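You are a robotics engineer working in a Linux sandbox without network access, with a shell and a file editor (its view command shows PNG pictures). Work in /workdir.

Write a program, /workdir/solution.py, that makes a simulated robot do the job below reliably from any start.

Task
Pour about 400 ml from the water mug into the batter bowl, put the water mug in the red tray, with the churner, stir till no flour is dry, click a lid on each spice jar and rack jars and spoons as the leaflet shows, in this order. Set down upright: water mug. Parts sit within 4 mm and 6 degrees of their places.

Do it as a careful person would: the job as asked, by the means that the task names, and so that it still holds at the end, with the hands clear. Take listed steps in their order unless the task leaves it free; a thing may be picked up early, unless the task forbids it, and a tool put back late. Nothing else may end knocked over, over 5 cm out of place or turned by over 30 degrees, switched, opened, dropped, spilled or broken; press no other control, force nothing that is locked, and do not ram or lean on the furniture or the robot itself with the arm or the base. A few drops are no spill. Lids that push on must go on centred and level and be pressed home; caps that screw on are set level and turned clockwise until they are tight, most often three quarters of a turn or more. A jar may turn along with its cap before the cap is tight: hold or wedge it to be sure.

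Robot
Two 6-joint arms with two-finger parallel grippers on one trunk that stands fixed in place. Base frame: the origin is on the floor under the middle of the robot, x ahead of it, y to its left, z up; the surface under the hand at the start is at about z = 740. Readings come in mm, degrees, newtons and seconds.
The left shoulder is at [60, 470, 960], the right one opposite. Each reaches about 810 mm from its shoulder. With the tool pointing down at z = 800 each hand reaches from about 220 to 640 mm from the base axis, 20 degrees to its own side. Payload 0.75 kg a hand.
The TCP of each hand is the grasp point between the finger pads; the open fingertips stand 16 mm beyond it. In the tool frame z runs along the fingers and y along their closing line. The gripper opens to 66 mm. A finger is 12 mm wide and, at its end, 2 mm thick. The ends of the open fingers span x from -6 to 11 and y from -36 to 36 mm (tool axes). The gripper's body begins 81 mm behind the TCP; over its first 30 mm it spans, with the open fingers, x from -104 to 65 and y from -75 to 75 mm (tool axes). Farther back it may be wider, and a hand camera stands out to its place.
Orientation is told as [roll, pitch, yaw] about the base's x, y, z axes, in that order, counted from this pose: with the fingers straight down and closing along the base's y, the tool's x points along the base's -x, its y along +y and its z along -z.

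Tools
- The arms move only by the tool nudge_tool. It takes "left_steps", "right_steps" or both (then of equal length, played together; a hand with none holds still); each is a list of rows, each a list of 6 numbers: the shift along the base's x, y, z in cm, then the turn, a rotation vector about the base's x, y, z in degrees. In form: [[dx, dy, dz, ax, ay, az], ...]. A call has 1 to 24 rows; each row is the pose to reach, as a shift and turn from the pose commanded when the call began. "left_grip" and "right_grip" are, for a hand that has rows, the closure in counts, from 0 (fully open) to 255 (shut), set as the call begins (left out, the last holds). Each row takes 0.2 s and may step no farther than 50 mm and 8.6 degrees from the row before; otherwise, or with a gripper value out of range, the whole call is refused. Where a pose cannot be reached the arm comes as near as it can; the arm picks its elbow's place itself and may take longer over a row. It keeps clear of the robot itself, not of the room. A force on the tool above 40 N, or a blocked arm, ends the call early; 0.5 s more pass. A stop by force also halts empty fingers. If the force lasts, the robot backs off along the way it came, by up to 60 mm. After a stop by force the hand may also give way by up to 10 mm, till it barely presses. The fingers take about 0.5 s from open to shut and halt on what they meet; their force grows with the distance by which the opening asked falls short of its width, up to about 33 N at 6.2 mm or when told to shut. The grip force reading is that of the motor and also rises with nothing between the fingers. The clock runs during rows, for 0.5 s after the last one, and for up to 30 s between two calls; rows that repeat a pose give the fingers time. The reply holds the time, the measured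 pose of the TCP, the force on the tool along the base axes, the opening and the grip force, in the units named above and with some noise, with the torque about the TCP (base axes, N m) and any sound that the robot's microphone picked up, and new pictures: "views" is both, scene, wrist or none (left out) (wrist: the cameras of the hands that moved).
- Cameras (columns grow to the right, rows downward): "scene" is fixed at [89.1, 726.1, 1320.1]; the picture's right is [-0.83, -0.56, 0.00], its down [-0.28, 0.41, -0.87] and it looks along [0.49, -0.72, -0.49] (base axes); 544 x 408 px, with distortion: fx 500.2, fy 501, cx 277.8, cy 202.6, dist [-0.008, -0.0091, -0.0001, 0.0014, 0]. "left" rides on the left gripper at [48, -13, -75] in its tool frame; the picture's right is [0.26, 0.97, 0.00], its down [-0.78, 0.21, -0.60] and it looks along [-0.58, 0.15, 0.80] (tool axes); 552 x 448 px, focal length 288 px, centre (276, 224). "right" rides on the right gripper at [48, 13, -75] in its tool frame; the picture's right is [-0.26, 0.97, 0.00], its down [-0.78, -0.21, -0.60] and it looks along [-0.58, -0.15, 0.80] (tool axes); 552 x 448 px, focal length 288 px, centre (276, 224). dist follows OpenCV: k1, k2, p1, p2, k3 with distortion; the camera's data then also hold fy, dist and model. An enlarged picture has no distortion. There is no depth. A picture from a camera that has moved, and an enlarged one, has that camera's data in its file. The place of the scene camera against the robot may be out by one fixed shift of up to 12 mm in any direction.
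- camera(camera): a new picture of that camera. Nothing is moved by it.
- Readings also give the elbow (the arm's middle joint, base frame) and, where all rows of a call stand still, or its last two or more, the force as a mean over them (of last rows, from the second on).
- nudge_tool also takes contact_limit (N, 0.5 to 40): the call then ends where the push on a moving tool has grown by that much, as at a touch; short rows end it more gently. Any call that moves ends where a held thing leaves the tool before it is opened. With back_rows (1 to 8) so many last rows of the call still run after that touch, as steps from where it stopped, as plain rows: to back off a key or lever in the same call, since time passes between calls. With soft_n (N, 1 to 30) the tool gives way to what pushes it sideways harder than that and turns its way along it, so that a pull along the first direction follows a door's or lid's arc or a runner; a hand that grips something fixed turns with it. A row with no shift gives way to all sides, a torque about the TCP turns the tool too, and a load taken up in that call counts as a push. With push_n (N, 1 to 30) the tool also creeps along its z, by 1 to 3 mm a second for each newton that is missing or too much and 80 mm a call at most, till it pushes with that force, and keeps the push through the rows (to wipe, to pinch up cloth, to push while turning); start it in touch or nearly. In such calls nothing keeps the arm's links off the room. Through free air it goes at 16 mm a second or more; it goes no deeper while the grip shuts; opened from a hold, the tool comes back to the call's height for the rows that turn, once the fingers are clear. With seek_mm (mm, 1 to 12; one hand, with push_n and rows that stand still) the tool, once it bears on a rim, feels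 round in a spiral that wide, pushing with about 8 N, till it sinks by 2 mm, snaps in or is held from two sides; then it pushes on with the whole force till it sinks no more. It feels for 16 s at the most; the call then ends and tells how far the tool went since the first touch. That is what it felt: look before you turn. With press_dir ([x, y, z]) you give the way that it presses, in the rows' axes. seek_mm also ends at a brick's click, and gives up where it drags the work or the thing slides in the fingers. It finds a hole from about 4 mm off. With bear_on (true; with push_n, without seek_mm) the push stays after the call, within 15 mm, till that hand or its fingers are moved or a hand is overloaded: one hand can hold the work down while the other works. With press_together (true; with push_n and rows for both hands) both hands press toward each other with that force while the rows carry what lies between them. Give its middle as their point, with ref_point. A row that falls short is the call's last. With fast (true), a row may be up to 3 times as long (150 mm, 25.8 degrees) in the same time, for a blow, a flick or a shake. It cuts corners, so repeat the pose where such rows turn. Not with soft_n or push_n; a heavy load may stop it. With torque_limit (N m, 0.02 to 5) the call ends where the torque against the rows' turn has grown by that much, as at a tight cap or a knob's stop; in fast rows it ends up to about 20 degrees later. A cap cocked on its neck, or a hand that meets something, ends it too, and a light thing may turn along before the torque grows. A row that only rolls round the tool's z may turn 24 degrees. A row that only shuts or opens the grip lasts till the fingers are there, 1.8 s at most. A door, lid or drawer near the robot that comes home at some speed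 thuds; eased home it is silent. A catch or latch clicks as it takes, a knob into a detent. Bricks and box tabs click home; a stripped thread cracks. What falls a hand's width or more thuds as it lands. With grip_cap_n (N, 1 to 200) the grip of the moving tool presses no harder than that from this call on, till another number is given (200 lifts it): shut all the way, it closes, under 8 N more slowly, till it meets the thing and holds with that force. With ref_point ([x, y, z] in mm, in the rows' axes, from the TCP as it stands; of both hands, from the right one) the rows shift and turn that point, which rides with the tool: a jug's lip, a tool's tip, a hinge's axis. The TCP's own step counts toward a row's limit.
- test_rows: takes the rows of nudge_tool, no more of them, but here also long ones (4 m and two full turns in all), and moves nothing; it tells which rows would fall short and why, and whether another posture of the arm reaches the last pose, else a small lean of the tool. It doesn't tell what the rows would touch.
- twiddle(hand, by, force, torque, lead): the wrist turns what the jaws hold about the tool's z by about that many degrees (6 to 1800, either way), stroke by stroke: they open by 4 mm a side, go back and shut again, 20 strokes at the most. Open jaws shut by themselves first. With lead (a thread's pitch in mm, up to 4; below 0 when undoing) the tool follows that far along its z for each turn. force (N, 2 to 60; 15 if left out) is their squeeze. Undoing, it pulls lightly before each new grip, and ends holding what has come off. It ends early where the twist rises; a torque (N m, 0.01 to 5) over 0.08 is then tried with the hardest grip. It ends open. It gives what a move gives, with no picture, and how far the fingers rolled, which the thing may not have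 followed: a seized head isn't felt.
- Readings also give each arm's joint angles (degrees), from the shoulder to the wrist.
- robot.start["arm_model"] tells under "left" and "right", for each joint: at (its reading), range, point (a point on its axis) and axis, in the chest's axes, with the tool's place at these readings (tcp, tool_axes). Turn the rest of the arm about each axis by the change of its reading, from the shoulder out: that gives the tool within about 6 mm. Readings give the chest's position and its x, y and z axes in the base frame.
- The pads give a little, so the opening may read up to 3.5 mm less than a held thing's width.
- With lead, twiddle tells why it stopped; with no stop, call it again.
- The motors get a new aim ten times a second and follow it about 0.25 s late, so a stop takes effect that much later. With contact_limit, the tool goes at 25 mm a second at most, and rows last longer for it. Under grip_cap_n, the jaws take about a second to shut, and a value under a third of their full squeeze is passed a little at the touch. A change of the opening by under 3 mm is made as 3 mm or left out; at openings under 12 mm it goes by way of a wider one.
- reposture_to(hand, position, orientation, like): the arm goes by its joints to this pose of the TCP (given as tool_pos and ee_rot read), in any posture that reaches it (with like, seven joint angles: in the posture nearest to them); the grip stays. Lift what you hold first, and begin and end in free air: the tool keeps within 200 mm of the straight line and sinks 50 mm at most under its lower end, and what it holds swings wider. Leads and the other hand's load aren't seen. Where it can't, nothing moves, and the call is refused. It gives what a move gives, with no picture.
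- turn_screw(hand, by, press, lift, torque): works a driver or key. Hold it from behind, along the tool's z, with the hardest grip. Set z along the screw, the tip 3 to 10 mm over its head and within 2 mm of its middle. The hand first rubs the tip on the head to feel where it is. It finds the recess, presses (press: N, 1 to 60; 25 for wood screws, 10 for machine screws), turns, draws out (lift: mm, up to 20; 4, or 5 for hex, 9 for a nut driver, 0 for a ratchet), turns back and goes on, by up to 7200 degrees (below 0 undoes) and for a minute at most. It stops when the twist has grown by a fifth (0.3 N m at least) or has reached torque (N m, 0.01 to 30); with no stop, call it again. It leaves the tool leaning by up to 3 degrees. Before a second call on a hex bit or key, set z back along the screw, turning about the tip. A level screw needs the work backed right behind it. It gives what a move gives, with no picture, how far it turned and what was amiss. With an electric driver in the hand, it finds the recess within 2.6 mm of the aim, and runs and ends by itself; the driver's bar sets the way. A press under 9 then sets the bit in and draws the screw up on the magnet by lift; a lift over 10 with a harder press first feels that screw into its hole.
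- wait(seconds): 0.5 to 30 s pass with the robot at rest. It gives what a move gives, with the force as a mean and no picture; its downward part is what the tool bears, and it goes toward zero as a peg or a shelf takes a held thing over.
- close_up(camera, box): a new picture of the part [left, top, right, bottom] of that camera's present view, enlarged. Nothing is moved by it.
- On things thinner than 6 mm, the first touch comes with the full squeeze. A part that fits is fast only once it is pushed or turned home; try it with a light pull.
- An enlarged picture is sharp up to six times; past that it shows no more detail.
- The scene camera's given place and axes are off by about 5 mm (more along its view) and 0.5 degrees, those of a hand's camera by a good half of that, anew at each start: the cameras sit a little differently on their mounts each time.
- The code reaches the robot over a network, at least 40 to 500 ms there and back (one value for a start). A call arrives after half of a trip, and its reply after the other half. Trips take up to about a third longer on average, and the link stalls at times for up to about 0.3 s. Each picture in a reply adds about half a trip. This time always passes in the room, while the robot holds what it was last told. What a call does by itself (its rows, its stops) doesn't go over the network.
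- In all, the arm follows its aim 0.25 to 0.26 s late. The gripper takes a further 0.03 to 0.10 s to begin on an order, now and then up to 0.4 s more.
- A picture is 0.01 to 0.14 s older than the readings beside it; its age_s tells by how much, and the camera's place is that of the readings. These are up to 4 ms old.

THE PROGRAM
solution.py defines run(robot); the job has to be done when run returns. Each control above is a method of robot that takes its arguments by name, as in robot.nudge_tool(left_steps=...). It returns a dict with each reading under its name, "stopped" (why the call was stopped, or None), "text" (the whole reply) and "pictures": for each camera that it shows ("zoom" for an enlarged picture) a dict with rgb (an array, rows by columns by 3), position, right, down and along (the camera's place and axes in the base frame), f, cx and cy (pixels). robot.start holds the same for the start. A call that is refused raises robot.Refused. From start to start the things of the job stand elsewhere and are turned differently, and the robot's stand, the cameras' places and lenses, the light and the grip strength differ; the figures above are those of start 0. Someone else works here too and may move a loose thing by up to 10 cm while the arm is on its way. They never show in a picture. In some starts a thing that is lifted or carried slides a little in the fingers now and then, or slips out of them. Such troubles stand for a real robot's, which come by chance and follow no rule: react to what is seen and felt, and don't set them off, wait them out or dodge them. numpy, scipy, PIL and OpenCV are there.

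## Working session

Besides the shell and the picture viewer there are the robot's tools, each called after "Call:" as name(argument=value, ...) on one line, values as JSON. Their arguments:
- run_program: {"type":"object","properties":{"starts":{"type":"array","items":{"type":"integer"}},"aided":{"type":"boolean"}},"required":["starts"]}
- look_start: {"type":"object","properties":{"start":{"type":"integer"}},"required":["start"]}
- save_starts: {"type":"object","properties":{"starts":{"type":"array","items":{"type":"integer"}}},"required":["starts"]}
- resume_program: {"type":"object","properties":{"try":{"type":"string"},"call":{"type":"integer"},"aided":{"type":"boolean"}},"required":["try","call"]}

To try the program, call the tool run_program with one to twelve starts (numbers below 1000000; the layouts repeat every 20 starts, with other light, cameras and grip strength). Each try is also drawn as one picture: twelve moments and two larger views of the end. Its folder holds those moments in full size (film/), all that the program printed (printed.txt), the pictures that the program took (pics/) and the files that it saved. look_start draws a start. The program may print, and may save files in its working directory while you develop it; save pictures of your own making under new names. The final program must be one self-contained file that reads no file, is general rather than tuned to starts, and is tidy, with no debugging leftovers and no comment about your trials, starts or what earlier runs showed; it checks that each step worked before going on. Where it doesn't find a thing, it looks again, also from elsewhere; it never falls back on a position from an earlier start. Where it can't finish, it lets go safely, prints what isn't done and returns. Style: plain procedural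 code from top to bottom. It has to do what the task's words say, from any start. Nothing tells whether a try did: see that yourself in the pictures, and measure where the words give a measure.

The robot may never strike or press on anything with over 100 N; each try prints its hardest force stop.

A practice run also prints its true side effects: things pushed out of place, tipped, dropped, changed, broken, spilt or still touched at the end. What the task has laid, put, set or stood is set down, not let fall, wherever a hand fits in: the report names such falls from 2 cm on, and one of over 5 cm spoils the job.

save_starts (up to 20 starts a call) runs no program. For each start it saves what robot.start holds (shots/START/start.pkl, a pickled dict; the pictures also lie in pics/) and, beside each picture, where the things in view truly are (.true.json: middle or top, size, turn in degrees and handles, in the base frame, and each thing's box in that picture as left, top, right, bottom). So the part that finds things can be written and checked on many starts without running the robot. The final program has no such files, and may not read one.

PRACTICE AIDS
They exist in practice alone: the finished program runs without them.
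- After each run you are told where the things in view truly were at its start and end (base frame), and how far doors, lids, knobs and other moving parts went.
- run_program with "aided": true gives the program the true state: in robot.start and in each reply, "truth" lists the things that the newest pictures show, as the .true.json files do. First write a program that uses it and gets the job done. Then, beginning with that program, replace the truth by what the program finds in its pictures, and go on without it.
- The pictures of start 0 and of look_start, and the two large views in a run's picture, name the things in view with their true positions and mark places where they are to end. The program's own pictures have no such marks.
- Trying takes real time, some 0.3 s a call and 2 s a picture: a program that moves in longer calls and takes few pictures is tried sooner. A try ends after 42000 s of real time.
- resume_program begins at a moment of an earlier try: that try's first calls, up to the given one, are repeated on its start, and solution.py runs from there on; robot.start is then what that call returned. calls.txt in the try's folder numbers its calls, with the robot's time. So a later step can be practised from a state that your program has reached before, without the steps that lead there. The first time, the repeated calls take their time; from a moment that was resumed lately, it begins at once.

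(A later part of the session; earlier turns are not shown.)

```bash
cd /workdir; cat parts/f_hands.py parts/g_batter.py
```

```text
# ---------------------------------------------------------------- handling
# A hold is how the tool takes a thing, in the thing's frame. A site is where a thing stands or is
# to stand; its yaw is None where any will do. A stance is a hand with a hold at a site.

HOVER = 85.0
LIFT = 35.0
ROUND = ('lid', 'capped')
EASY_COST, RESTAGE_COST = 7.0, 4.0
SPOON_GAP = 15.0  # at a smaller opening a spoon has rolled in the fingers


def make_hold(pad, axes, depth, opening, gaps, cost, **more):
    """The pads meet at `pad`, `depth` beyond the TCP; `gaps` is the range of the opening when they hold.

    The fingers shut with each of `squeezes` in turn, which drives the thing along its x by `creep`.
    """
    return Record(**{'point': np.array(pad) - depth * axes[:, 2], 'axes': axes, 'away': -HOVER * axes[:, 2], 'opening': opening,
                     'gaps': gaps, 'cost': cost, 'squeezes': (FULL_SQUEEZE,), 'creep': 0, **more})


def round_holds(kind):
    for tilt in (0, 10, 20, 28, 35, 42, 49, 56):
        lowest = 8 * np.cos(np.radians(tilt)) + 6 * np.sin(np.radians(tilt)) + 2.5
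        if kind == 'lid':
            yield make_hold(lowest * UP, tool_axes(0, tilt), 8, 57, (44, 50), tilt / 9)
        else:
            yield make_hold((CAPPED_HEIGHT - 7) * UP, tool_axes(0, tilt), 6, 57, (44, 50), tilt / 13)


def spoon_holds():
    """At the root of the handle, level and gently, or the spoon rolls. It sits best with its handle toward the camera."""
    for (facing, pad, cost), lean in product(((180, (14, 0, 21), 0), (0, (25, 0, 23.5), 6)), (0, 10, 20, 30, 40, -15)):
        yield make_hold(pad, tool_axes(facing, lean), 6, 32, (1.5, 26), cost + (lean / 16) ** 2, squeezes=(7, 14), creep=-1.5)


def churner_holds():
    """Near the end of the shaft. As that is round, the fingers may lean away from a neighbour."""
    for tilt, aside in product((0, -12, 12, 24), (0, 8, -8, 15, -15)):
        yield make_hold((-66, 0, SHAFT_HEIGHT), turn([aside, 0, 0]) @ tool_axes(180, tilt), 4 + abs(aside) / 4.3, 28, (11, 18),
                        (abs(tilt) + abs(aside)) / 8)


def mug_holds():
    """One finger inside the rim and one outside, opposite the lip that pours and well aside of the handle."""
    for side, tilt, aside in product((1, -1), (14, 20, 26, 31, 36, 42, 50), (*range(-115, -24, 10), *range(25, 116, 10))):
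        lip = rot_z(aside + 180)
        yield make_hold(lip @ [-38, 0, MUG_HEIGHT - 6.5], lip @ tool_axes(90 * side, tilt), 0, 30, (1.2, 11), (tilt / 18) ** 2,
                        away=55 * UP, lip=lip, side=side)


HOLDS = {
    'lid': list(round_holds('lid')), 'capped': list(round_holds('capped')),
    'spoon': list(spoon_holds()), 'churner': list(churner_holds()), 'mug': list(mug_holds()),
}


def make_site(origin, yaw=None, support=None):
    return Record(origin=origin, yaw=yaw, support=support)


def site_of(thing):
    return make_site(thing.origin, None if thing.kind in ROUND else yaw_of(thing), thing.support)


def work_pose(stance, origin=None, yaw=None):
    spin = rot_z(stance.yaw if yaw is None else yaw)
    return (stance.site.origin if origin is None else origin) + spin @ stance.hold.point, spin @ stance.hold.axes


def room_for(stance, thing):
    """The clearance on the way in and out of a stance; none if the arm cannot go that way."""
    point, axes = work_pose(stance)
    there = posed(thing, stance.site.origin, rot_z(stance.yaw))
    shifts = [t * there.axes @ stance.hold.away for t in (1, 0.6, 0.3, 0.12, 0)] + [t * LIFT * UP for t in (0.4, 1)]
    path = [joints_for(stance.hand, point + shift, axes) for shift in shifts]
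    bends = np.array(path)[:, 4] * np.sign(path[0][4])
    if max(map(strain, path)) == np.inf or bends.min() < 4 or abs(np.diff(path, axis=0)).max() > 50:
        return 0
    body, fingers = arm_points(stance.hand, path, stance.hold.opening)
    if thing.kind in ('mug', 'spoon') and stance.site.origin is not thing.origin:
        fingers = np.r_[fingers, to_world(there, bulk_points(thing)) + 4 * UP]
    if fingers[:, 2].min() < TABLE + 1:
        return 0
    return min(clearance(body, known_things(thing) + [there]), body[:, 2].min() - TABLE - 3,
               clearance(fingers, known_things(thing, stance.site.support)))


def best_stance(hand, thing, hold, site, bound=np.inf):
    """The easiest way for a hand to bring a hold to a site, if one costs less than the bound."""
    yaws = [site.yaw]
    if site.yaw is None:
        swerves = np.arange(-135, 136, 15) if hold.axes[2, 2] < -0.999 else np.arange(-64, 65, 8)
        yaws = azimuth_to(hand, site.origin) - forward(hold.axes) + swerves
    stances = [Record(hand=hand, hold=hold, site=site, yaw=yaw) for yaw in yaws]
    for stance in stances:
        stance.cost = strain(joints_for(hand, *work_pose(stance)))
    best = None
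    for stance in sorted(stances, key=lambda stance: stance.cost):
        room = room_for(stance, thing) if stance.cost < bound else 0
        stance.cost += max(0, 12 - room) ** 2 / 16
        if room > 1.5 and stance.cost < bound:
            best, bound = stance, stance.cost
    return best


def stances_at(thing, site, holds):
    """All hands and holds that work at a site, the easiest first."""
    stances = [best_stance(hand, thing, hold, site) for hand in SIDE for hold in holds
               if apart(SHOULDER[hand], site.origin) < 800]
    return sorted(filter(None, stances), key=lambda stance: stance.cost + stance.hold.cost)


def best_move(thing, stances, site):
    """Of these stances, the one whose hold serves best at another site too: cost and both stances."""
    best = (np.inf, None, None)
    for stance in stances:
        cost = stance.cost + stance.hold.cost
        other = cost < best[0] and best_stance(stance.hand, thing, stance.hold, site, best[0] - cost)
        if other:
            best = (cost + other.cost, stance, other)
    return best


def free_sites(thing, hands):
    """Bare places for a thing that these hands reach with ease, those near it first."""
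    spots = table_grid(25).reshape(-1, 3)
    spots = spots[(spots[:, 0] > STAND_FRONT + 80) & (spots[:, 0] < 640) & (abs(spots[:, 1] + 90) < 520)]
    room = np.min([side_distance(other, spots) - 45 * (other.kind == 'rack') for other in known_things(thing)], axis=0)
    room -= length(bulk_points(thing)[:, :2]).max()
    cost = length(spots - thing.origin) / 150 + np.maximum(0, 45 - room) / 12 + 99 * (room < 14)
    for hand in hands:
        reach = length((spots - SHOULDER[hand])[:, :2])
        cost += np.maximum(0, reach - 530) / 25 + np.maximum(0, 400 - reach) / 50
    chosen = []
    for number in np.argsort(cost)[:min(np.sum(cost < 99), 120)]:
        if len(chosen) < 10 and all(apart(spots[number], spot) > 40 for spot in chosen):
            chosen.append(spots[number])
    turns = (180, 135, -135, 90, -90) if thing.kind == 'spoon' else (None,)
    return [make_site(spot, angle and azimuth_to(hands[-1], spot) + angle) for spot in chosen for angle in turns]


def plan_route(thing, goal, restage_cost):
    """The first move of the easiest route to a goal, which may lead by way of a free site."""
    holds = HOLDS[thing.kind]
    picks = stances_at(thing, site_of(thing), holds)
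    best = best_move(thing, picks, goal)
    if picks and best[0] > (EASY_COST if apart(thing.origin, goal.origin) > 20 else 3 * EASY_COST):
        puts = stances_at(thing, goal, holds)
        for site in free_sites(thing, [picks[0].hand, puts[0].hand]) if puts else ():
            cost, pick, put = best_move(thing, picks[:10], site)
            if cost + restage_cost < best[0]:
                cost += restage_cost + best_move(thing, puts[:8], site)[0]
                best = min(best, (cost, pick, put), key=lambda move: move[0])
    return best[1:]


def held_pose(hand):
    point, axes = tool_pose(hand)
    grasp = state.arms[hand].grasp
    return point + axes @ grasp.origin, axes @ grasp.axes


def carry_pose(hand, origin, axes):
    """The tool pose that gives the load this pose."""
    grasp = state.arms[hand].grasp
    return origin - axes @ grasp.axes.T @ grasp.origin, axes @ grasp.axes.T


def note_grasp(hand, origin, axes):
    """Keep a pose as the load's, in the tool's frame."""
    point, tool = tool_pose(hand)
    state.arms[hand].grasp = Record(origin=(origin - point) @ tool, axes=tool.T @ axes)


def holding(hand):
    arm = state.arms[hand]
    return arm.pick.hold.gaps[0] < arm.gap < arm.pick.hold.gaps[1]


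def check_load(hand, spread=None):
    """Make sure that the load is still there. Given a spread, measure how a lid sits in the fingers, if its top shows."""
    arm = state.arms[hand]
    if not holding(hand) or (arm.load.kind == 'spoon' and arm.gap < SPOON_GAP):
        raise Trouble('the %s has slipped' % arm.load.name)
    eye = to_local(arm.grasp, arm.mount[0])
    if spread and unit(eye - BULK[arm.load.kind][0][5] * UP)[2] > 0.21:
        view = take_view(hand)
        view.free = view.past_fingers
        fit = sight(view, posed(arm.load, *held_pose(hand)), spread, (20, 10, 5, 3), arm.pick.hold.point)
        if fit and fit.match > 0.6:
            note_grasp(hand, fit.origin, fit.axes)


def grip(thing, stance):
    """Look at a thing, go to it and shut the fingers on it."""
    hand, hold, arm = stance.hand, stance.hold, state.arms[stance.hand]

    def pose(share):
        yaw = stance.yaw if thing.kind in ROUND else yaw_of(thing)
        point, axes = work_pose(stance, thing.origin, yaw)
        return point + share * rot_z(yaw) @ hold.away, axes

    set_gap(hand, hold.opening)
    inspect(hand, thing, *pose(0))
    travel(hand, joints_for(hand, *pose(1)))
    slide(hand, *pose(0.4))
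    view = take_view(hand)
    fit = sight(view, thing, (4, 4, 1, 0, 0, 3), (12, 6, 3))
    if fit and fit.shown > 0.4 and fit.match < 0.35:
        lose(thing)
    if thing.kind in ROUND and unit(view.place - at(thing.origin, BULK[thing.kind][0][5]))[2] > 0.7:
        measure(view, thing)
    slide(hand, *pose(0), speed=0.6)
    point = settle(hand, *pose(0), 1.0, 1.3)
    set_gap(hand, hold.opening)  # a pause, in which the joints may creep on
    settle(hand, point, pose(0)[1], 1.3, 1.8)
    for squeeze in hold.squeezes:
        set_gap(hand, 0, squeeze)
    arm.pick = stance
    if not holding(hand) or (thing.kind == 'spoon' and arm.gap < SPOON_GAP):
        set_gap(hand, hold.opening)
        slide(hand, *pose(1))
        lose(thing)
    if thing.kind in ROUND:
        thing.axes = rot_z(stance.yaw)
    stance.site, stance.yaw = site_of(thing), yaw_of(thing)
    arm.load, thing.status = thing, 'held'
    point, axes = tool_pose(hand)
    off_centre = (point + 6 * axes[:, 2] - pose(0)[0] - 6 * pose(0)[1][:, 2]) @ axes[:, 1]
    pushed = 0 if thing.kind == 'mug' else off_centre * axes[:, 1]
    note_grasp(hand, to_world(thing, (hold.creep, 0, 0)) + pushed, thing.axes)


def pick_up(thing, stance):
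    hand = stance.hand
    grip(thing, stance)
    point, axes = tool_pose(hand)
    slide(hand, point + LIFT * UP, axes, 0.5)
    check_load(hand, (4, 4, 0.5, 0, 0, 0) if thing.kind == 'lid' else None)


def fetch(thing, goal):
    """Take a thing so that it can go to a goal, setting it down on the way if need be. Gives the stance there."""
    for restage_cost in (RESTAGE_COST, 3 * RESTAGE_COST, np.inf):
        pick, put = plan_route(thing, goal, restage_cost)
        if not pick:
            raise Trouble('no hand can bring the %s to its place' % thing.name)
        pick_up(thing, pick)
        if put.site is goal:
            return put
        set_down(put)


def hover(stance, origin, height):
    """Bring the load over a place."""
    hand, axes = stance.hand, rot_z(stance.yaw)
    travel(hand, joints_for(hand, *carry_pose(hand, origin + max(height, LIFT) * UP, axes)))
    check_load(hand)
    slide(hand, *carry_pose(hand, origin + height * UP, axes), speed=0.6)


def centre(stance, origin, across, way=UP):
    hand = stance.hand
    settle(hand, *carry_pose(hand, origin, rot_z(stance.yaw)), across, 2.0, state.arms[hand].grasp.origin, way)


def sticking(hand, place):
    """How far a hand that is lowered in free air may stay above its aim."""
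    return 2.5 + (apart(place, SHOULDER[hand]) / 380) ** 2


def lower(stance, origin, top, bottom):
    """Step the load down between two heights over a place till something bears it. Gives its height then."""
    hand, since = stance.hand, state.arms[stance.hand].q
    for height in np.linspace(top, bottom, 1 + int(np.ceil((top - bottom) / 3.5))):
        step_to(hand, *carry_pose(hand, origin + height * UP, rot_z(stance.yaw)), True, since)
        reached = held_pose(hand)[0][2] - origin[2]
        if reached > height + sticking(hand, origin):
            break
    return reached


def probe(stance, mouth):
    """Try if the load passes a mouth. Only the shoulder moves, so the load does not skid if it lands on the edge."""
    hand, arm = stance.hand, state.arms[stance.hand]
    reach = apart(mouth, SHOULDER[hand])
    way = UP + (SHOULDER[hand][2] - mouth[2]) / reach * direction(azimuth_to(hand, mouth))
    centre(stance, mouth - UP + 7.5 * way, 0.7, way)
    shoulder = np.eye(6)[1]
    rest = arm.q - sag(hand, arm.q) + np.where(shoulder, arm.lag[1], arm.lag.mean(0))
    level = mouth[2] - 4
    drop = held_pose(hand)[0][2] - level
    for beyond in np.arange(1, sticking(hand, mouth) + 1, 2):
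        goal = rest + shoulder * np.degrees((drop + beyond) / reach)
        command(hand, [(arm.aim_q + goal) / 2, goal, goal])
        if held_pose(hand)[0][2] < level:
            return True
    return False


def let_go(stance, opening=None):
    """Open the fingers and back away. The load stays at the height of the stance's site."""
    hand, arm = stance.hand, state.arms[stance.hand]
    thing, (origin, axes) = arm.load, held_pose(hand)
    thing.origin, thing.axes = at(origin, stance.site.origin[2] - TABLE), rot_z(heading(axes[:, 0]))
    thing.support, thing.status, arm.load = stance.site.support, 'known', None
    loosen(thing, 3, 5)
    if thing.kind == 'mug':
        set_gap(hand, arm.gap + 6)
    set_gap(hand, opening or stance.hold.opening)
    point, axes = tool_pose(hand)
    slide(hand, point + 0.8 * rot_z(stance.yaw) @ stance.hold.away, axes, 0.7)


def set_down(stance):
    """Stand the load on the table, the tray or the floor of a slot."""
    origin = aim = stance.site.origin
    hover(stance, origin, 16)
    for _ in range(3):
        centre(stance, aim + 14 * UP, 1.0)
        height = lower(stance, aim, 9, -0.5)
        miss = (held_pose(stance.hand)[0] - origin) * [1, 1, 0]
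        if height < 6 and length(miss) < (1.8 if stance.site.support and state.arms[stance.hand].load.kind == 'spoon' else 4):
            break
        aim = aim - 0.6 * miss
    let_go(stance)


def insert(stance, origin, mouth):
    """Lower the load to its seat through a mouth this high over it, feeling round if it lands on the edge. True if it is in."""
    hover(stance, origin, mouth + 9)
    for radius, angle in ((0, 0), (2, 180), (2, 0), (2, 240), (2, 120), (2, 300), (2, 60), (3.8, 180), (3.8, 0)):
        aim = origin + radius * direction(stance.yaw + angle)
        if probe(stance, aim + mouth * UP) and lower(stance, aim, mouth - 8, -2) < 7:
            return True
    return False


def put_aside(hand):
    """Set the load down where it was taken, or else on a free site."""
    arm = state.arms[hand]
    thing, source = arm.load, arm.pick.site
    taken = source.support or clearance(source.origin + bulk_points(thing) @ rot_z(arm.pick.yaw).T, known_things()) < -4
    stances = (best_stance(hand, thing, arm.pick.hold, site) for site in (free_sites(thing, [hand]) if taken else ()))
    set_down(next(filter(None, stances), arm.pick))


# ---------------------------------------------------------------- the batter

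POUR, POUR_SHORT = 400.0, 35.0  # ml: what is asked, and how much less will still do
MUG_DEPTHS = np.arange(2.5, MUG_HEIGHT)
MUG_BORE = np.maximum(36.6 + 0.0165 * MUG_DEPTHS, 41.5 - 0.36 * (MUG_HEIGHT - MUG_DEPTHS))
FLOW_HEAD = 3.0  # how far the water stands over the lip when it has all but stopped running
PINCH_GIVE = 2.5  # how much farther the mug tips than the fingers
STIR_RADIUS = 56.0
BATTER_LEVEL, BATTER_RADIUS = 42.0, 66.0


def water_up_to(level):
    return np.pi * np.sum(MUG_BORE ** 2 * np.clip(level - MUG_DEPTHS + 0.5, 0, 1)) / 1000


def water_kept(tilt):
    """How much stays in the mug at a tilt."""
    c, s = np.cos(np.radians(tilt)), np.sin(np.radians(tilt))
    surface = np.max(MUG_DEPTHS * c - MUG_BORE * s) + FLOW_HEAD
    half_angle = np.arccos(np.clip((MUG_DEPTHS * c - surface) / s / MUG_BORE, -1, 1))
    return np.sum(MUG_BORE ** 2 * (half_angle - np.sin(2 * half_angle) / 2)) / 1000


def tilt_keeping(water):
    tilts = np.arange(88, 4.9, -0.5)
    return np.interp(water, [water_kept(tilt) for tilt in tilts], tilts, left=96)


def water_line(view, mug):
    """The height of the sharpest edge on the mug's far inner wall, and how sharp it is."""
    levels = np.arange(4, 120, 0.5)
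    outs = np.array([direction(heading(mug.origin - view.place) + angle) for angle in range(-70, 71, 4)])
    wall = mug.origin + np.interp(levels, MUG_DEPTHS, MUG_BORE)[:, None, None] * outs + levels[:, None, None] * UP
    pixels = project(view, wall)
    inward = unit(pixels - project(view, wall + UP))
    logs = np.log(view.rgb + 4)
    steps = [sample(logs, pixels + k * inward) for k in (-6, -2, 2, 6)]
    edge = steps[2] - steps[1] - (steps[1] - steps[0] + steps[3] - steps[2]) / 2
    sharpness = length(np.mean(np.clip(edge, -0.15, 0.15) * shows(view, wall)[..., None], axis=1))
    return levels[sharpness.argmax()], sharpness.max()


def water_in_mug():
    """Measure the water in the standing mug, from more sides till two looks agree."""
    mug, levels = the('mug'), []
    hand = nearer_hand(mug.origin)
    set_gap(hand, FULL_GAP)
    for swerve, tilt in ((0, 5), (30, 6), (-30, 6), (0, 14), (20, 20), (-20, 20), (0, 28)):
        q = eye_pose(hand, mug.origin + 120 * UP, 175, azimuth_to(hand, mug.origin) + swerve, tilt)
        if strain(q) == np.inf or path_clearance(hand, [q]) < 15:
            continue
        travel(hand, q)
        view = take_view(hand)
        if not measure(view, mug):
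            if levels:
                continue
            lose(mug)
        level, _ = water_line(enlarge(view, mug.origin + 100 * UP, 55), mug)
        agreeing = [other for other in levels if abs(other - level) < 4]
        if agreeing:
            return water_up_to(np.mean(agreeing + [level]))
        levels.append(level)
    raise Trouble('the water in the mug could not be measured')


def pour_pose(stance, tilt):
    """The mug's pose while pouring. Its foot stays over the bowl as long as water could run down its wall."""
    outward = azimuth_to(stance.hand, the('bowl').origin)
    middle, way = the('bowl').origin - stance.nearer * direction(outward), outward - 85 * stance.hold.side
    ahead = np.interp(tilt, [0, 25, 35, 45, 55, 65, 80], [-50, 0, 12, 17, 5, -20, -30])
    angle = np.radians(max(tilt, 1))
    height = max(92 + min((ahead + 98) / np.tan(angle), MUG_HEIGHT * np.cos(angle)), 118)
    height += np.interp(tilt, [0, 25, 60, 80], [30, 11, 5, 0])
    frame = rot_z(way) @ rot_y(tilt)
    return at(middle + ahead * direction(way), height) - frame @ [MUG_RIM, 0, MUG_HEIGHT], frame @ stance.hold.lip.T


def pour_strain(stance, last_tilt):
    """How awkward the pour is with this hold."""
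    hand, hold = stance.hand, stance.hold
    poses = [pour_pose(stance, tilt) for tilt in np.linspace(0, last_tilt, 14)]
    path = np.array(joint_path(hand, [(origin + axes @ hold.point, axes @ hold.axes) for origin, axes in poses], np.zeros(6)))
    if not all(map(within_limits, path)) or abs(np.diff(path, axis=0)).max() > 30 or abs(path[:, 3]).max() > 130:
        return np.inf
    points = np.concatenate(arm_points(hand, path, 5) + tuple(origin + bulk_points(the('mug')) @ axes.T for origin, axes in poses))
    if clearance(points, known_things(the('mug'), the('bowl'))) < 10:
        return np.inf
    return max(0, 45 - path[:, 2].min()) / 7 + max(0, 20 - abs(path[:, 4]).min()) / 5


def tip_mug(stance, water, rest):
    """Bring the mug over the bowl, tip it till only the rest of its water is left, and right it again."""
    hand = stance.hand
    first = max(tilt_keeping(water) - 12, 2)
    last = tilt_keeping(rest) - PINCH_GIVE

    def path(tilts):
        return joint_path(hand, [carry_pose(hand, *pour_pose(stance, tilt)) for tilt in tilts], state.arms[hand].q)

    # This far out the shoulder can hold the full mug but not lift it, so it only sinks.
    start = np.array(path(np.arange(0, first, 2)))
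    start[:, 1] = np.minimum.accumulate(start[::-1, 1])[::-1]
    travel(hand, start[0])
    check_load(hand)
    state.pours += 1
    follow(hand, start)
    for tilts in (np.arange(first, last, 1.6), [last] * 5, [last] * 4, np.linspace(last, 0, 24)[1:]):
        follow(hand, path(tilts))
    check_load(hand)


def mug_stance():
    """The hold that serves best to take the mug and to pour. `nearer` is off the bowl's middle."""
    mug, choices = the('mug'), []
    for pick in stances_at(mug, site_of(mug), HOLDS['mug']):
        swerve = abs(wrap(forward(work_pose(pick)[1]) - azimuth_to(pick.hand, mug.origin)))
        if swerve < 30:
            cost = pick.cost + pick.hold.cost + swerve / 10
            for nearer in (0, 12, 24):
                stance = Record(**vars(pick), nearer=nearer)
                choices.append((cost + nearer / 14 + pour_strain(stance, 88), stance))
    cost, stance = min(choices, key=lambda choice: choice[0], default=(np.inf, None))
    if cost == np.inf:
        raise Trouble('no hold of the mug reaches over the bowl')
    return stance


def pour():
    """Pour what is still missing, set the mug down and measure what is left in it."""
    mug, bowl = the('mug'), the('bowl')
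    need(mug, bowl)
    water = water_in_mug()
    state.water = state.water or water
    while state.water - water < POUR - POUR_SHORT and water > 10:
        if state.pours > 1:
            raise Trouble('only %d ml have been poured' % (state.water - water))
        stance = mug_stance()
        pick_up(mug, stance)
        watch(OTHER[stance.hand], bowl)
        tip_mug(stance, water, state.water - POUR)
        put_aside(stance.hand)
        water = water_in_mug()


def in_tray():
    return abs(to_local(the('tray'), the('mug').origin)[:2]).max() < 10


def look_at_tray():
    tray = the('tray')
    hand = nearer_hand(tray.origin)
    inspect(hand, tray, at(tray.origin, 90), tool_axes(azimuth_to(hand, tray.origin), 30))


def mug_to_tray():
    mug, tray = the('mug'), the('tray')
    need(mug, tray)
    if not in_tray():
        look_at_tray()
        put = fetch(mug, make_site(tray.origin + TRAY_FLOOR * UP, None, tray))
        set_down(put)
        inspect(put.hand, mug, *work_pose(put))
        look_at_tray()
    if not in_tray():
        raise Trouble('the mug is off the middle of the tray')


def stir_poses(hand, places):
    """Tool poses that put the upright churner's tip at these places, each as radius, angle and height in the bowl."""
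    bowl = the('bowl').origin
    fingers = rot_y(90) @ state.arms[hand].grasp.axes[2]
    axes = rot_z(azimuth_to(hand, bowl) - heading(fingers)) @ rot_y(90)
    return [carry_pose(hand, at(bowl + radius * direction(angle), height) - axes @ [114, 0, SHAFT_HEIGHT], axes)
            for radius, angle, height in places]


def swirl(hand):
    """Stir outward from the middle, so that the head passes through all the floating flour."""
    turns = np.arange(0, 12, 1 / 14)
    radii = np.interp(turns, [0, 0.5, 5, 10, 12], [0, 12, 40, STIR_RADIUS, STIR_RADIUS])
    places = [(0, 0, 80), (0, 0, 50)] + list(zip(radii, 360 * turns, np.interp(radii, [45, 56], [28, 33]))) \
        + [(35, 0, 36), (10, 0, 45), (0, 0, 70)]
    follow(hand, joint_path(hand, stir_poses(hand, places), state.arms[hand].q), in_touch=True)
    follow(hand, joint_path(hand, stir_poses(hand, [(0, 0, 70)] * 8 + [(0, 0, 90), (0, 0, 110)]), state.arms[hand].q))


def dry_flour(hand):
    """The share of the batter's surface that is still white."""
    bowl = the('bowl')
    set_gap(hand, FULL_GAP)
    spots = np.stack(np.meshgrid(*[np.arange(-BATTER_RADIUS, BATTER_RADIUS)] * 2, [BATTER_LEVEL]), -1)[:, :, 0]
    inside, shares = length(spots[..., :2]) < BATTER_RADIUS, []
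    for swerve in (-20, 20):
        poses = [eye_pose(hand, at(bowl.origin, 45), 270, azimuth_to(hand, bowl.origin) + swerve, tilt) for tilt in range(0, 40, 6)]
        travel(hand, min(poses, key=lambda q: strain(q) + abs(q[1] + q[2] + q[4] - 180) / 10))
        view = take_view(hand)
        if not measure(view, bowl):
            lose(bowl)
        view = enlarge(view, at(bowl.origin, BATTER_LEVEL), 85)
        colours = sample(view.colour, project(view, bowl.origin + spots))
        white = (colours[..., 1] > -0.13) & (colours[..., 2] > 0.25) & inside & shows(view, bowl.origin + spots)
        shares.append(cv2.morphologyEx(white.astype(np.uint8), cv2.MORPH_OPEN, np.ones((3, 3))).sum() / inside.sum())
    return min(shares)


def stir():
    churner, bowl = the('churner'), the('bowl')
    need(churner, bowl)
    picks = stances_at(churner, site_of(churner), HOLDS['churner'])
    picks = [pick for pick in picks if apart(SHOULDER[pick.hand], bowl.origin) < 745]
    if not picks:
        raise Trouble('no hand reaches both the churner and the bowl')
    hand = picks[0].hand
    pick_up(churner, picks[0])
    inspect(hand, bowl, at(bowl.origin, 60), tool_axes(azimuth_to(hand, bowl.origin), 42))
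    travel(hand, joints_for(hand, *stir_poses(hand, [(0, 0, 110)])[0]))
    check_load(hand)
    swirl(hand)
    put_aside(hand)
    inspect(hand, churner, *work_pose(picks[0]))
    share = dry_flour(hand)
    if share > 0.01:
        raise Trouble('dry flour still covers %d%% of the batter' % round(100 * share))
```

```bash
cd /workdir; cat parts/h_spices.py parts/i_run.py parts/dbg.py exp/dry.py; cat tools/mk.sh; cat dev_switch
```

```text
# ---------------------------------------------------------------- the spices

LID_SEAT = CAPPED_HEIGHT - LID_HEIGHT
RACK_REACH = 730.0  # the farthest from the shoulder that a jar can be put in a hole with ease
RACK_SHIFT, RACK_TURN = 40.0, 14.0  # the most that the rack may be drawn out of its place
RACK_GYRATION = 110.0
HOOK_PLAY = 15.0  # how far the fingertips move in a hole before they bear on its edge
SPOON_HEEL = np.array([-12.0, 0, 0])  # a spoon turns about this point when its handle is pushed


def press(hand, forces, snaps):
    """Press down harder and harder till a snap is heard. True if it was."""
    rest = state.arms[hand].aim_q
    for force in forces:
        if state.snaps == snaps:
            bear_down(hand, force, rest)
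    bear_down(hand, 0, rest)
    return state.snaps > snaps


def press_lid(jar):
    """Press a lid that rests on its jar home with the tips of the shut fingers. True if it snapped."""
    stances = stances_at(jar, site_of(jar), HOLDS['capped'])
    if not stances:
        raise Trouble('no hand reaches the %s jar' % jar.name)
    hand, (point, axes) = stances[0].hand, work_pose(stances[0])
    inspect(hand, jar, point, axes)
    tip = np.array([6.0 if axes[2, 2] > -0.999 else 0.0, 0, 16])
    point, snaps = jar.origin + CAPPED_HEIGHT * UP - axes @ tip, state.snaps
    set_gap(hand, 0)
    travel(hand, joints_for(hand, point + 30 * UP, axes))
    slide(hand, point + 6 * UP, axes, 0.6)
    settle(hand, point + 6 * UP, axes, 1.0, 2.0, tip)
    for height in (3, 0, -1.5):
        step_to(hand, point + height * UP, axes, in_touch=True)
    snapped = press(hand, (12, 20, 27, 33), snaps)
    slide(hand, point + 40 * UP, axes)
    return snapped


def choose_lid(goal):
    """The leftmost lid that can be brought to a jar, as the jars are closed from the left."""
    for lid in sorted(things_of('lid'), key=lambda lid: -lid.origin[1]):
        if lid.status == 'known' and plan_route(lid, goal, RESTAGE_COST)[0]:
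            return lid
    raise Trouble('no lid can be brought to the jar')


def close_jar(jar):
    need(jar)
    if jar.kind == 'jar':
        goal = make_site(jar.origin + LID_SEAT * UP, None, jar)
        lid = choose_lid(goal)
        put = fetch(lid, goal)
        inspect(put.hand, jar, *work_pose(put))
        check_load(put.hand, (2, 1, 4, 0, 1, 0))
        snaps = state.snaps
        if not insert(put, jar.origin + LID_SEAT * UP, 10.5):
            raise Trouble('the lid does not go on the %s jar' % jar.name)
        jar.snapped = press(put.hand, (7, 13, 18), snaps)
        jar.origin, jar.kind = at(held_pose(put.hand)[0], 0), 'capped'
        let_go(put)
        lid.status = 'used'
        loosen(jar, 3, 5)
    if not jar.snapped:
        jar.snapped = press_lid(jar)
    if not jar.snapped:
        raise Trouble('the lid of the %s jar has not snapped on' % jar.name)


def rack_site(place, yaw=None):
    rack = the('rack')
    return make_site(to_world(rack, np.r_[place, RACK_FLOOR]), yaw, rack)


def farthest_hole(rack):
    return max((to_world(rack, np.r_[hole, 0]) for hole in HOLES.values()), key=lambda hole: apart(hole, SHOULDER['right']))


def overreach(rack):
    return max(0, apart(farthest_hole(rack), SHOULDER['right']) - RACK_REACH)


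def pick_cost(spoon, angle):
    """How hard a spoon is to take after a turn about its heel. A handle toward the arm is best."""
    heel = to_world(spoon, SPOON_HEEL)
    site = make_site(heel + rot_z(angle) @ (spoon.origin - heel), yaw_of(spoon) + angle) if angle else site_of(spoon)
    costs = [stance.cost + stance.hold.cost for stance in stances_at(spoon, site, HOLDS['spoon'])]
    return min(costs + [20]) + abs(wrap(site.yaw - 180 - azimuth_to(nearer_hand(heel), heel))) / 90


def push_path(thing, line):
    """The joint path that takes the tips of the shut fingers down to a line in a thing's frame, along it and up again.

    None if there is no room for one.
    """
    hand, tips = nearer_hand(thing.origin), to_world(thing, line)
    tips = [tips[0] + height * UP for height in (50, 30, 12)] + list(tips) + [tips[-1] + height * UP for height in (20, 50)]
    for swerve, tilt in product((0, 15, -15, 30, -30), range(10, 56, 4)):
        axes = tool_axes(azimuth_to(hand, tips[0]) + swerve, tilt)
        path = [joints_for(hand, tip - 16 * axes[:, 2], axes) for tip in tips]
        if max(map(strain, path)) < 2.5 and clearance(np.concatenate(arm_points(hand, path, 0)), known_things(thing)) > 5:
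            return path


def push(thing, line):
    """Look at a thing, push it along a line in its frame, and find it again."""
    hand, path = nearer_hand(thing.origin), push_path(thing, line)
    if not path:
        raise Trouble('there is no room to push the %s' % thing.name)
    set_gap(hand, FULL_GAP)
    inspect(hand, thing, *tool_pose(hand, path[len(path) // 2]))
    path = push_path(thing, line) or path
    set_gap(hand, 0)
    travel(hand, path[0])
    thing.status = 'lost'
    follow(hand, path[1:4])
    settle(hand, *tool_pose(hand, path[3]), 2.5, 2.0)
    follow(hand, path[4:], in_touch=True)
    find_lost()
    need(thing)


def sweep(angle):
    """The line on which a fingertip turns a spoon about its heel by this angle."""
    return [SPOON_HEEL + 52 * direction(a) + 15 * UP for a in np.linspace(-45 * np.sign(angle), angle - 21 * np.sign(angle), 12)]


def haul(spoon):
    """The line on which a fingertip in the bowl of a spoon draws it toward the nearer arm."""
    way = direction(azimuth_to(nearer_hand(spoon.origin), spoon.origin) + 180) @ spoon.axes
    return [(-32, 0, 12 if distance < 0 else 8) + distance * way for distance in range(-4, 110, 8)]


def turn_within_reach(spoon):
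    """Push the handle of a far spoon round where that makes it much easier to take, or else draw the spoon nearer."""
    for _ in range(0 if spoon.support else 4):
        costs = {angle: pick_cost(spoon, angle) + 3 for size, sense in product((35, 60, 85, 115, 150), (1, -1))
                 for angle in [size * sense] if push_path(spoon, sweep(angle))}
        costs[0] = min(pick_cost(spoon, 0), 20)
        angle = min(costs, key=costs.get)
        far = apart(spoon.origin, SHOULDER[nearer_hand(spoon.origin)]) > 580
        if far and costs[angle] > 12 and push_path(spoon, haul(spoon)):
            push(spoon, haul(spoon))
        elif angle:
            push(spoon, sweep(angle))
        else:
            return


def move_away(thing):
    """Put a thing that is in the way on a free site."""
    if thing.kind == 'spoon':
        turn_within_reach(thing)
    picks = stances_at(thing, site_of(thing), HOLDS[thing.kind])
    moves = [best_move(thing, picks[:10], site) for site in free_sites(thing, ['right'])[:15]]
    _, pick, put = min(moves, key=lambda move: move[0], default=(0, None, None))
    if not pick:
        raise Trouble('the %s cannot be moved out of the way' % thing.name)
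    pick_up(thing, pick)
    set_down(put)


def drawn(rack, hole, pull):
    """The rack as it comes to lie when a hole is drawn along. It turns the more, the farther that is from its middle."""
    lever = rack.axes @ np.r_[hole, 0]
    spin = rot_z(np.degrees(np.cross(lever, pull)[2] / (RACK_GYRATION ** 2 + lever @ lever)))
    return posed(rack, rack.origin + lever + pull - spin @ lever, spin @ rack.axes)


def best_pull(rack, least_gain):
    """The front hole and the pull on it that bring all holes within reach, or as near to that as the rack may be moved."""
    toward = direction(azimuth_to('right', farthest_hole(rack)) + 180)
    fixed = [thing for thing in known_things(rack) if thing.kind in ('bowl', 'tray', 'churner')]
    choices = [(overreach(rack) - least_gain, None, None)]
    for name, distance in product(SPICES[3:], range(6, 60, 2)):
        goal = drawn(rack, HOLES[name], distance * toward)
        turned = abs(wrap(yaw_of(goal) - yaw_of(rack.home)))
        if apart(goal.origin, rack.home.origin) < RACK_SHIFT and turned < RACK_TURN \
                and clearance(to_world(goal, bulk_points(rack)), fixed) > 0:
            choices.append((overreach(goal) + turned / 5 + distance / 20, HOLES[name], distance * toward))
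    return min(choices, key=lambda choice: choice[0])[1:]


def draw_rack_near():
    """If a hole is too far off, hook the fingertips into the front row and draw the rack a little toward the right arm."""
    rack = the('rack')
    need(rack)
    for least_gain in (8, 15):
        hole, pull = best_pull(rack, least_gain)
        if hole is None:
            return
        goal, way = drawn(rack, hole, pull), unit(pull) @ rack.axes
        line = [np.r_[hole, RACK_FLOOR + 5 - 2 * t] + (t * (length(pull) + HOOK_PLAY) - 8) * way for t in np.linspace(0, 1, 12)]
        wrist = to_world(rack, line[-1] + 80 * way)
        for thing in sorted(known_things(), key=lambda thing: apart(thing.origin, wrist)):
            if thing.kind in ('capped', 'spoon') and not thing.support:
                in_front = side_distance(goal, to_world(thing, bulk_points(thing))).min() < 12
                if in_front or (apart(thing.origin, wrist) < 130 and not push_path(rack, line)):
                    move_away(thing)
        push(rack, line)


def rack_jar(jar):
    rack = the('rack')
    need(jar, rack)
    if jar.kind != 'capped' or not jar.snapped:
        raise Trouble('the %s jar is not closed' % jar.name)
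    if jar.support is rack and apart(jar.origin, rack_site(HOLES[jar.name]).origin) < 5:
        return
    put = fetch(jar, rack_site(HOLES[jar.name]))
    inspect(put.hand, rack, *work_pose(put))
    check_load(put.hand, (0, 0, 4, 0, 0, 0))
    put.site = rack_site(HOLES[jar.name])
    if not insert(put, put.site.origin, RACK_TOP - RACK_FLOOR):
        lose(rack)
    let_go(put, 54)
    inspect(put.hand, jar, *work_pose(put))
    if apart(jar.origin, put.site.origin) > 5:
        raise Trouble('the %s jar does not stand in its hole' % jar.name)


def slot_site(slot):
    return rack_site(slot, yaw_of(the('rack')) - 90)


def lies_in(spoon, slot):
    goal = slot_site(slot)
    return spoon.support is the('rack') and apart(spoon.origin, goal.origin) < 2.8 and abs(wrap(yaw_of(spoon) - goal.yaw)) < 4


def rack_spoon(spoon, slot):
    rack = the('rack')
    need(spoon, rack)
    if lies_in(spoon, slot):
        return
    turn_within_reach(spoon)
    put = fetch(spoon, slot_site(slot))
    if spoon.support is not rack:
        inspect(put.hand, rack, *work_pose(put))
    put.site = slot_site(slot)
    put.yaw = put.site.yaw
    set_down(put)
    inspect(put.hand, spoon, *work_pose(put))
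    if not lies_in(spoon, slot):
        raise Trouble('%s is off the middle of its slot' % spoon.name)


# ------------------------------------------------------------------ the job

def need(*things):
    for thing in things:
        if thing.status != 'known':
            raise Trouble('the %s has not been found' % thing.name)


def recover():
    """After trouble: back off, find what is lost and empty the hands."""
    for hand, arm in state.arms.items():
        if arm.load and not holding(hand):
            arm.load.origin = at(held_pose(hand)[0], 0)
            arm.load.status, arm.load = 'lost', None
        point, axes = tool_pose(hand)
        if point[2] < TABLE + (260 if arm.load else 180):
            if not arm.load and arm.gap < 10:
                set_gap(hand, 25)
            swing(hand, raised(hand, arm.q, point[2] - TABLE + 45), 0.5)
        if arm.load and arm.load.kind in ('mug', 'churner'):
            put_aside(hand)
    find_lost()
    for hand, arm in state.arms.items():
        if arm.load:
            put_aside(hand)


def attempt(what, tries, step, *things):
    """Work at a step till it holds. True if it does."""
    for _ in range(tries):
        try:
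            if state.troubled:
                recover()
                state.troubled = False
            step(*things)
            return True
        except Trouble as trouble:
            print('While trying to %s: %s.' % (what, trouble))
            state.troubled = True
    state.undone.append(what)
    return False


def withdraw():
    for hand in SIDE:
        park(hand)


def run(robot):
    state.leaflet, state.water, state.pours, state.troubled, state.undone = None, None, 0, False, []
    start_arms(robot)
    list_things()
    if attempt('find the things', 2, survey):
        attempt('pour the water', 5, pour)
        if state.pours:
            attempt('put the mug in the tray', 4, mug_to_tray)
        attempt('stir the batter', 5, stir)
        jars = [the(name) for name in SPICES]
        for jar in sorted(jars, key=lambda jar: -jar.origin[1]):
            attempt('close the %s jar' % jar.name, 5, close_jar, jar)
        attempt('draw the rack near', 4, draw_rack_near)
        for jar in jars:
            attempt('rack the %s jar' % jar.name, 5, rack_jar, jar)
        for spoon, slot in zip(sorted(things_of('spoon'), key=lambda spoon: spoon.origin[0]), SLOTS):
            attempt('rack %s' % spoon.name, 10, rack_spoon, spoon, slot)
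    attempt('take the hands away', 3, withdraw)
    print('Not done: %s.' % '; '.join(state.undone) if state.undone else 'All done.')


# ---- development harness
import pickle, time, traceback, os, sys
np.set_printoptions(precision=1, suppress=True, linewidth=200)
LOG = []; T0 = time.time()
DBG = open('dbg.txt', 'w', buffering=1) if os.getcwd().startswith('/workdir/runs') else sys.stdout
def D(*a): print('[%d]' % getattr(getattr(state, 'robot', None), 'n', 0), *['%.1f' % x if isinstance(x, (float, np.floating)) else x for x in a], file=DBG)
class Proxy:
    def __init__(s, r, n=0): s._r = r; s.start = r.start; s.Refused = r.Refused; s.n = n; s.truth = []; s.last = None; s.t = 0
    def __getattr__(s, name):
        f = getattr(s._r, name)
        def g(**k):
            if s.n > 1700: raise RuntimeError('call cap')
            if time.time() - T0 > 4.5 * 3600: raise RuntimeError('wall cap')
            try: r = f(**k)
            except s.Refused as e: s.n += 1; D('REFUSED', name, str(e)[:200]); LOG.append((name, k, None)); raise
            s.n += 1; d = dict(r, wall=time.time() - T0); s.t = r.get('t', s.t)
            if 'left_tool_pos' in r: s.last = r
            if r.get('truth') and d.get('pictures'): s.truth = r['truth']
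            if d.get('pictures'):
                d['pictures'] = {c: dict(p, rgb=cv2.imencode('.png', np.ascontiguousarray(p['rgb']))[1]) for c, p in d['pictures'].items()}
            extra = [l for l in r['text'].split('\n') if not l.startswith(('t:', 'left_', 'right_', 'chest', 'picture', 'truth', 'left joints', 'right joints', 'stops so far')) and l.strip()]
            if extra and name != 'camera' and name != 'close_up': D('TEXT', ' / '.join(extra)[:300])
            LOG.append((name, k, d)); return r
        return g
def dump(): pickle.dump((dict(state.robot.start), LOG), open('log.pkl', 'wb'))
def checkpoint(tag):
    d = {k: v for k, v in vars(state).items() if k not in ('robot',)}
    pickle.dump((state.robot.n, d), open('ck_%d.pkl' % state.robot.n, 'wb'))
def restore(robot, path):
    n, d = pickle.load(open('/workdir/runs/' + path + '.pkl', 'rb')); vars(state).update(d); state.robot = Proxy(robot, n)
def F(h): return np.array(state.robot.last[h + '_wrist_force'])
def S(s): return '%s tilt%d sw%d c%.1f r%d' % (s.hand[0], np.degrees(np.arccos(-s.hold.axes[2, 2])) + .5, wrap(forward(work_pose(s)[1]) - azimuth_to(s.hand, s.site.origin)), s.cost, apart(s.site.origin, SHOULDER[s.hand]))
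def TR(thing):
    w = {'capped': thing.name, 'jar': thing.name}.get(thing.kind, thing.kind); T = [t for t in state.robot.truth if w in t['name'] and 'centre' in t]
    if not T: return ''
    t = min(T, key=lambda t: apart(t['centre'], thing.origin)); return 'TRUE %s yaw %s tilt %s z %s' % (t['centre'], t['yaw'], t.get('tilt'), t.get('foot_top_z'))
def hook(name, before=None, after=None):
    f = globals()[name]
    def g(*a, **k):
        pre = before(*a, **k) if before else None
        r = f(*a, **k)
        if after: after(pre, r, *a, **k)
        return r
    globals()[name] = g
def rel(s, o): p, a = held_pose(s.hand); return np.r_[(p - o) @ rot_z(s.yaw), np.degrees(a[:2, 2] @ rot_z(s.yaw)[:2, :2])]
_sight = sight
def sight(view, thing, spread, reaches=(8, 4, 2.5), *a):
    fit = _sight(view, thing, spread, reaches, *a)
    if reaches[0] > 8: D('  sight', thing.name, fit and 'match %.2f shown %.2f' % (fit.match, fit.shown), fit and to_local(thing, fit.origin), fit and turn_vector(thing.axes.T @ fit.axes), 'd', length(view.place - thing.origin))
    return fit
hook('match_rim', None, lambda p, r, v, o, *a: D('  rim', r[0], r[1] - o))
hook('water_line', None, lambda p, r, v, m: D('  level', r[0], '%.3f' % r[1], water_up_to(r[0])))
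hook('grip', lambda t, s: D('GRIP', t.name, S(s)), lambda p, r, t, s: D('  gap', state.arms[s.hand].gap, 'off', state.arms[s.hand].grasp.origin + s.hold.axes.T @ s.hold.point, F(s.hand)))
hook('hover', lambda s, o, h: D('PUT', state.arms[s.hand].load.name, S(s)))
hook('lower', lambda s, o, a, b: rel(s, o), lambda p, r, s, o, a, b: D('  lower', a, b, p, '->', rel(s, o), F(s.hand)))
hook('bear_down', None, lambda p, r, h, f, rest: D('  bear', f, tool_pose(h)[0][2] - TABLE, F(h), state.arms[h].gap))
hook('dry_flour', None, lambda p, r, h: D('  dry %.4f' % r))
hook('find_in', None, lambda p, r, v: D('FIND', len(v), [(t.name, t.status) for t in state.things if t.status in ('lost', 'missing')]))
hook('inspect', None, lambda p, r, h, t, *a: D('  seen', t.name, t.origin[:2], yaw_of(t), TR(t)))
hook('survey', None, lambda p, r: D('SURVEY', [(t.name, t.status) for t in state.things if t.status != 'known'], [a.errors[:6] for a in state.arms.values()]))
hook('attempt', lambda w, *a: (checkpoint(w), D('=====', w, 'sim', state.robot.t, 'cpu', time.process_time(), 'wall', (time.time() - T0) / 60)))
hook('push', lambda t, l: (t.origin.copy(), yaw_of(t), D('PUSH', t.name, len(l), l[0], l[-1], TR(t))), lambda p, r, t, l: D('  pushed', t.name, p[0][:2], p[1], '->', t.origin[:2], yaw_of(t), TR(t)))
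hook('probe', None, lambda p, r, s, m: D('  probe', r, rel(s, m), F(s.hand)))
hook('tip_mug', lambda s, w, rest: D('TIP', w, rest, tilt_keeping(rest), 'nearer', s.nearer, 'side', s.hold.side, 'sim', state.robot.t), lambda p, r, s, w, rest: D('  tipped sim', state.robot.t, 'wall', (time.time() - T0) / 60, state.arms[s.hand].gap))
hook('water_in_mug', None, lambda p, r: D('WATER', r))
_print = print
def print(*a, **k):
    if 'file' in k: return _print(*a, **k)
    D('!!!', *a)
    if a[0].startswith(('Not', 'All')): _print(*a)
_run = run
def run(robot):
    try: main(robot)
    except Exception: D(traceback.format_exc()[-1200:]); _print('CRASH')
    D('END sim', state.robot.t, 'cpu', time.process_time()); dump()
def main(robot): _run(Proxy(robot))
# dry variant: the mug is only measured, the churner stays above the flour
SWITCH = open('/workdir/dev_switch').read()
def pour():
    D('water', water_in_mug()); s = mug_stance(); D('mug stance', S(s), s.nearer); look_at_tray()
def swirl(hand):
    follow(hand, joint_path(hand, stir_poses(hand, [(56, a, 110) for a in np.arange(0, 720, 360 / 14)]), state.arms[hand].q), in_touch=True)
_dry = dry_flour
def dry_flour(hand): _dry(hand); return 0
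#!/bin/bash
cd /workdir; cat parts/[a-z]_*.py parts/dbg.py "$@" > solution.py; python -c "import solution"
dry
```

```bash
cd /workdir; cat tools/full.py tools/plan.py tools/ed.py tools/tr.py; ls tools runs | head -120 | tr '\n' ' '
```

```text
# offline helpers with all parts
exec(open('/workdir/tools/off.py').read())
for _f in sorted(glob.glob('/workdir/parts/[e-z]_*.py')): exec(compile(open(_f).read(),_f,'exec'))
def pics(run,calls,first=0):
    st,log=pickle.load(open(f'/workdir/runs/{run}/log.pkl','rb'))
    return [list(dec(p)['rgb'][...,::-1] for p in log[c-1-first][2]['pictures'].values())[0] for c in calls]
def cks(run): return sorted(int(f.split('_')[-1][:-4]) for f in glob.glob('/workdir/runs/%s/ck_*'%run))
def ck_at(run,call): return ck(run+'/ck_%d'%max(c for c in cks(run) if c<=call))
RUNS={**{s-20:'021_start%d'%s for s in range(30,40)},**{s:'020_start%d'%s for s in (1,2,3,4,5,7,8,9)},0:'023_start40',6:'023_start46'}
def surveyed(run):
    """state right after the survey, with the present perception (cached)"""
    import os
    f='/tmp/sv_%s.pkl'%run
    if not os.path.exists(f):
        n=ck(run+'/ck_%d'%cks(run)[1]); V=list(logviews(run,range(1,n+1)).values()); T=state.things; state.things=[]; find_leaflet(V); state.things=T
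        m=the('mug'); m.axes=handle_first(m,V); pickle.dump(vars(state),open(f,'wb'))
    vars(state).update(pickle.load(open(f,'rb')))
def S(s): return '%s tilt%d sw%d c%.1f r%d' % (s.hand[0], np.degrees(np.arccos(-s.hold.axes[2, 2])) + .5, wrap(forward(work_pose(s)[1]) - azimuth_to(s.hand, s.site.origin)), s.cost, apart(s.site.origin, SHOULDER[s.hand])) if s else None
exec(open('/workdir/tools/full.py').read())
np.set_printoptions(precision=1)
def pick_up(t,s): o.append('move %s %s'%(t.name,S(s))); globals()['cur']=t
def set_down(s): cur.origin=s.site.origin; cur.axes=rot_z(s.yaw); o.append('to %s'%to_local(the('rack'),cur.origin)[:2].round())
def push(t,line):
    p=push_path(t,line)
    if not p: raise Trouble('no room')
    a=tool_pose('right',p[3])[1]; tl='t%d sw%d'%(np.degrees(np.arccos(-a[2,2]))+.5,wrap(forward(a)-azimuth_to('right',to_world(t,line[0]))))
    if t.kind=='rack':
        hole,pull=best_pull(t); g=drawn(t,hole,pull); o.append('drag over%.0f hole%d d%.0f %s -> over%.0f shift%.0f turn%.1f'%(overreach(t),hole[0],length(pull),tl,overreach(g),apart(g.origin,t.home.origin),wrap(yaw_of(g)-yaw_of(t.home)))); t.origin,t.axes=g.origin,g.axes
    else:
        if len(line)!=12:
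            way=unit((line[-1]-line[0])*[1,1,0])@t.axes.T; bowl=to_world(t,(-32,0,0))+90*way; t.axes=rot_z(heading(way)+180-15); t.origin=bowl+t.axes@[32,0,0]; o.append('haul %s c%.1f'%(tl,pick_cost(t,0))); return
        e=heading(line[1]-SPOON_HEEL)-heading(line[0]-SPOON_HEEL); angle=round(e*11-24*np.sign(e)); foot=to_world(t,SPOON_HEEL); t.origin=foot+rot_z(angle)@(t.origin-foot); t.axes=rot_z(angle)@t.axes; o.append('>%d %s c%.1f'%(angle,tl,pick_cost(t,0)))
for L in ([int(a) for a in sys.argv[1:]] or sorted(RUNS)):
    surveyed(RUNS[L]); rack=the('rack'); t=time.time()
    o=[]
    for j in things_of('lid'): j.status='used'
    for j in things_of('jar'): j.kind='capped'
    try: draw_rack_near()
    except Trouble as e: o.append(str(e))
    for j in things_of('capped'): j.origin=rack_site(HOLES[j.name]).origin; j.support=rack
    for sp,slot in zip(sorted(things_of('spoon'), key=lambda spoon: spoon.origin[0]), SLOTS):
        o.append('SP r%d psi%d c%.1f'%(apart(sp.origin,SHOULDER['right']),wrap(yaw_of(sp)-180-azimuth_to('right',sp.origin)),pick_cost(sp,0)))
        turn_within_reach(sp); g=slot_site(slot); pick,put=plan_route(sp,g,RESTAGE_COST)
        o.append('NONE' if not pick else ('f0 ' if pick.hold.cost>=6 and pick.hold.point[0]>0 and pick.hold.axes[0,0]<0 else '')+('' if put.site is g else 'restage'))
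        sp.origin=g.origin; sp.axes=rot_z(g.yaw); sp.support=rack
    print(L,' | '.join(filter(None,o)),'%.0fs'%(time.time()-t),flush=True)
def sub(f,*pairs):
    f='/workdir/parts/'+f; s=open(f).read()
    for a,b in zip(pairs[::2],pairs[1::2]):
        assert s.count(a)==1,(f,s.count(a),a); s=s.replace(a,b)
    open(f,'w').write(s)
# tr.py RUN a b [first]: per call: hand, rows, commanded end, measured TCP, force, gap, joints
import sys,pickle,numpy as np
np.set_printoptions(precision=1,suppress=True,linewidth=200)
run,a,b=sys.argv[1],int(sys.argv[2]),int(sys.argv[3]); first=int(sys.argv[4]) if len(sys.argv)>4 else 0
st,log=pickle.load(open(f'/workdir/runs/{run}/log.pkl','rb'))
for i in range(a,b+1):
    n,k,r=log[i-1-first]
    if r is None or 'left_tool_pos' not in r: print(i,n); continue
    h='left' if 'left_steps' in k or k.get('hand')=='left' else 'right'; s=k.get(h+'_steps',[[0]*6])
    print(i,h[0],len(s),np.array(s[-1])*[10,10,10,1,1,1],'->',np.array(r[h+'_tool_pos']),'F',np.array(r[h+'_wrist_force']).round(),'g',r[h+'_finger_gap'],np.delete(r[h+'_joint angles'],2),'P' if r.get('pictures') else '','STOP' if r['stopped'] else '')
runs: 002_start1 003_start0 004_start0 005_start0 005_start12 005_start6 006_start0 007_start0 008_start0 008_start7 009_start1 009_start13 009_start2 009_start3 009_start4 009_start5 009_start8 009_start9 010_start0 010_start1 011_start1 012_start1 013_start1 014_start1 015_start1 016_start1 017_start1 018_start20 018_start21 019_start1 019_start2 019_start3 019_start4 019_start7 019_start8 020_start1 020_start2 020_start3 020_start4 020_start5 020_start7 020_start8 020_start9 021_start30 021_start31 021_start32 021_start33 021_start34 021_start35 021_start36 021_start37 021_start38 021_start39 022_start9 023_start40 023_start41 023_start42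 023_start43 023_start44 023_start45 023_start46 023_start47 023_start48 023_start49 023_start51 023_start57 024_start41 024_start42 024_start43 024_start44 024_start45 024_start48 024_start51 024_start57 025_start41 025_start43 025_start45 025_start48 025_start51 025_start57 026_start60 026_start61 026_start62 026_start63 026_start66 026_start69 026_start71 026_start72 026_start75 026_start77 026_start78 026_start79 027_start80 027_start81 027_start82 027_start83 027_start85 027_start86 027_start89 027_start92 027_start93 027_start94 027_start97 027_start98  tools: calib.py ed.py edge.py full.py lay.py log.sh mk.sh mont.py off.py plan.py pnp.py replay.py sheet.py 
```

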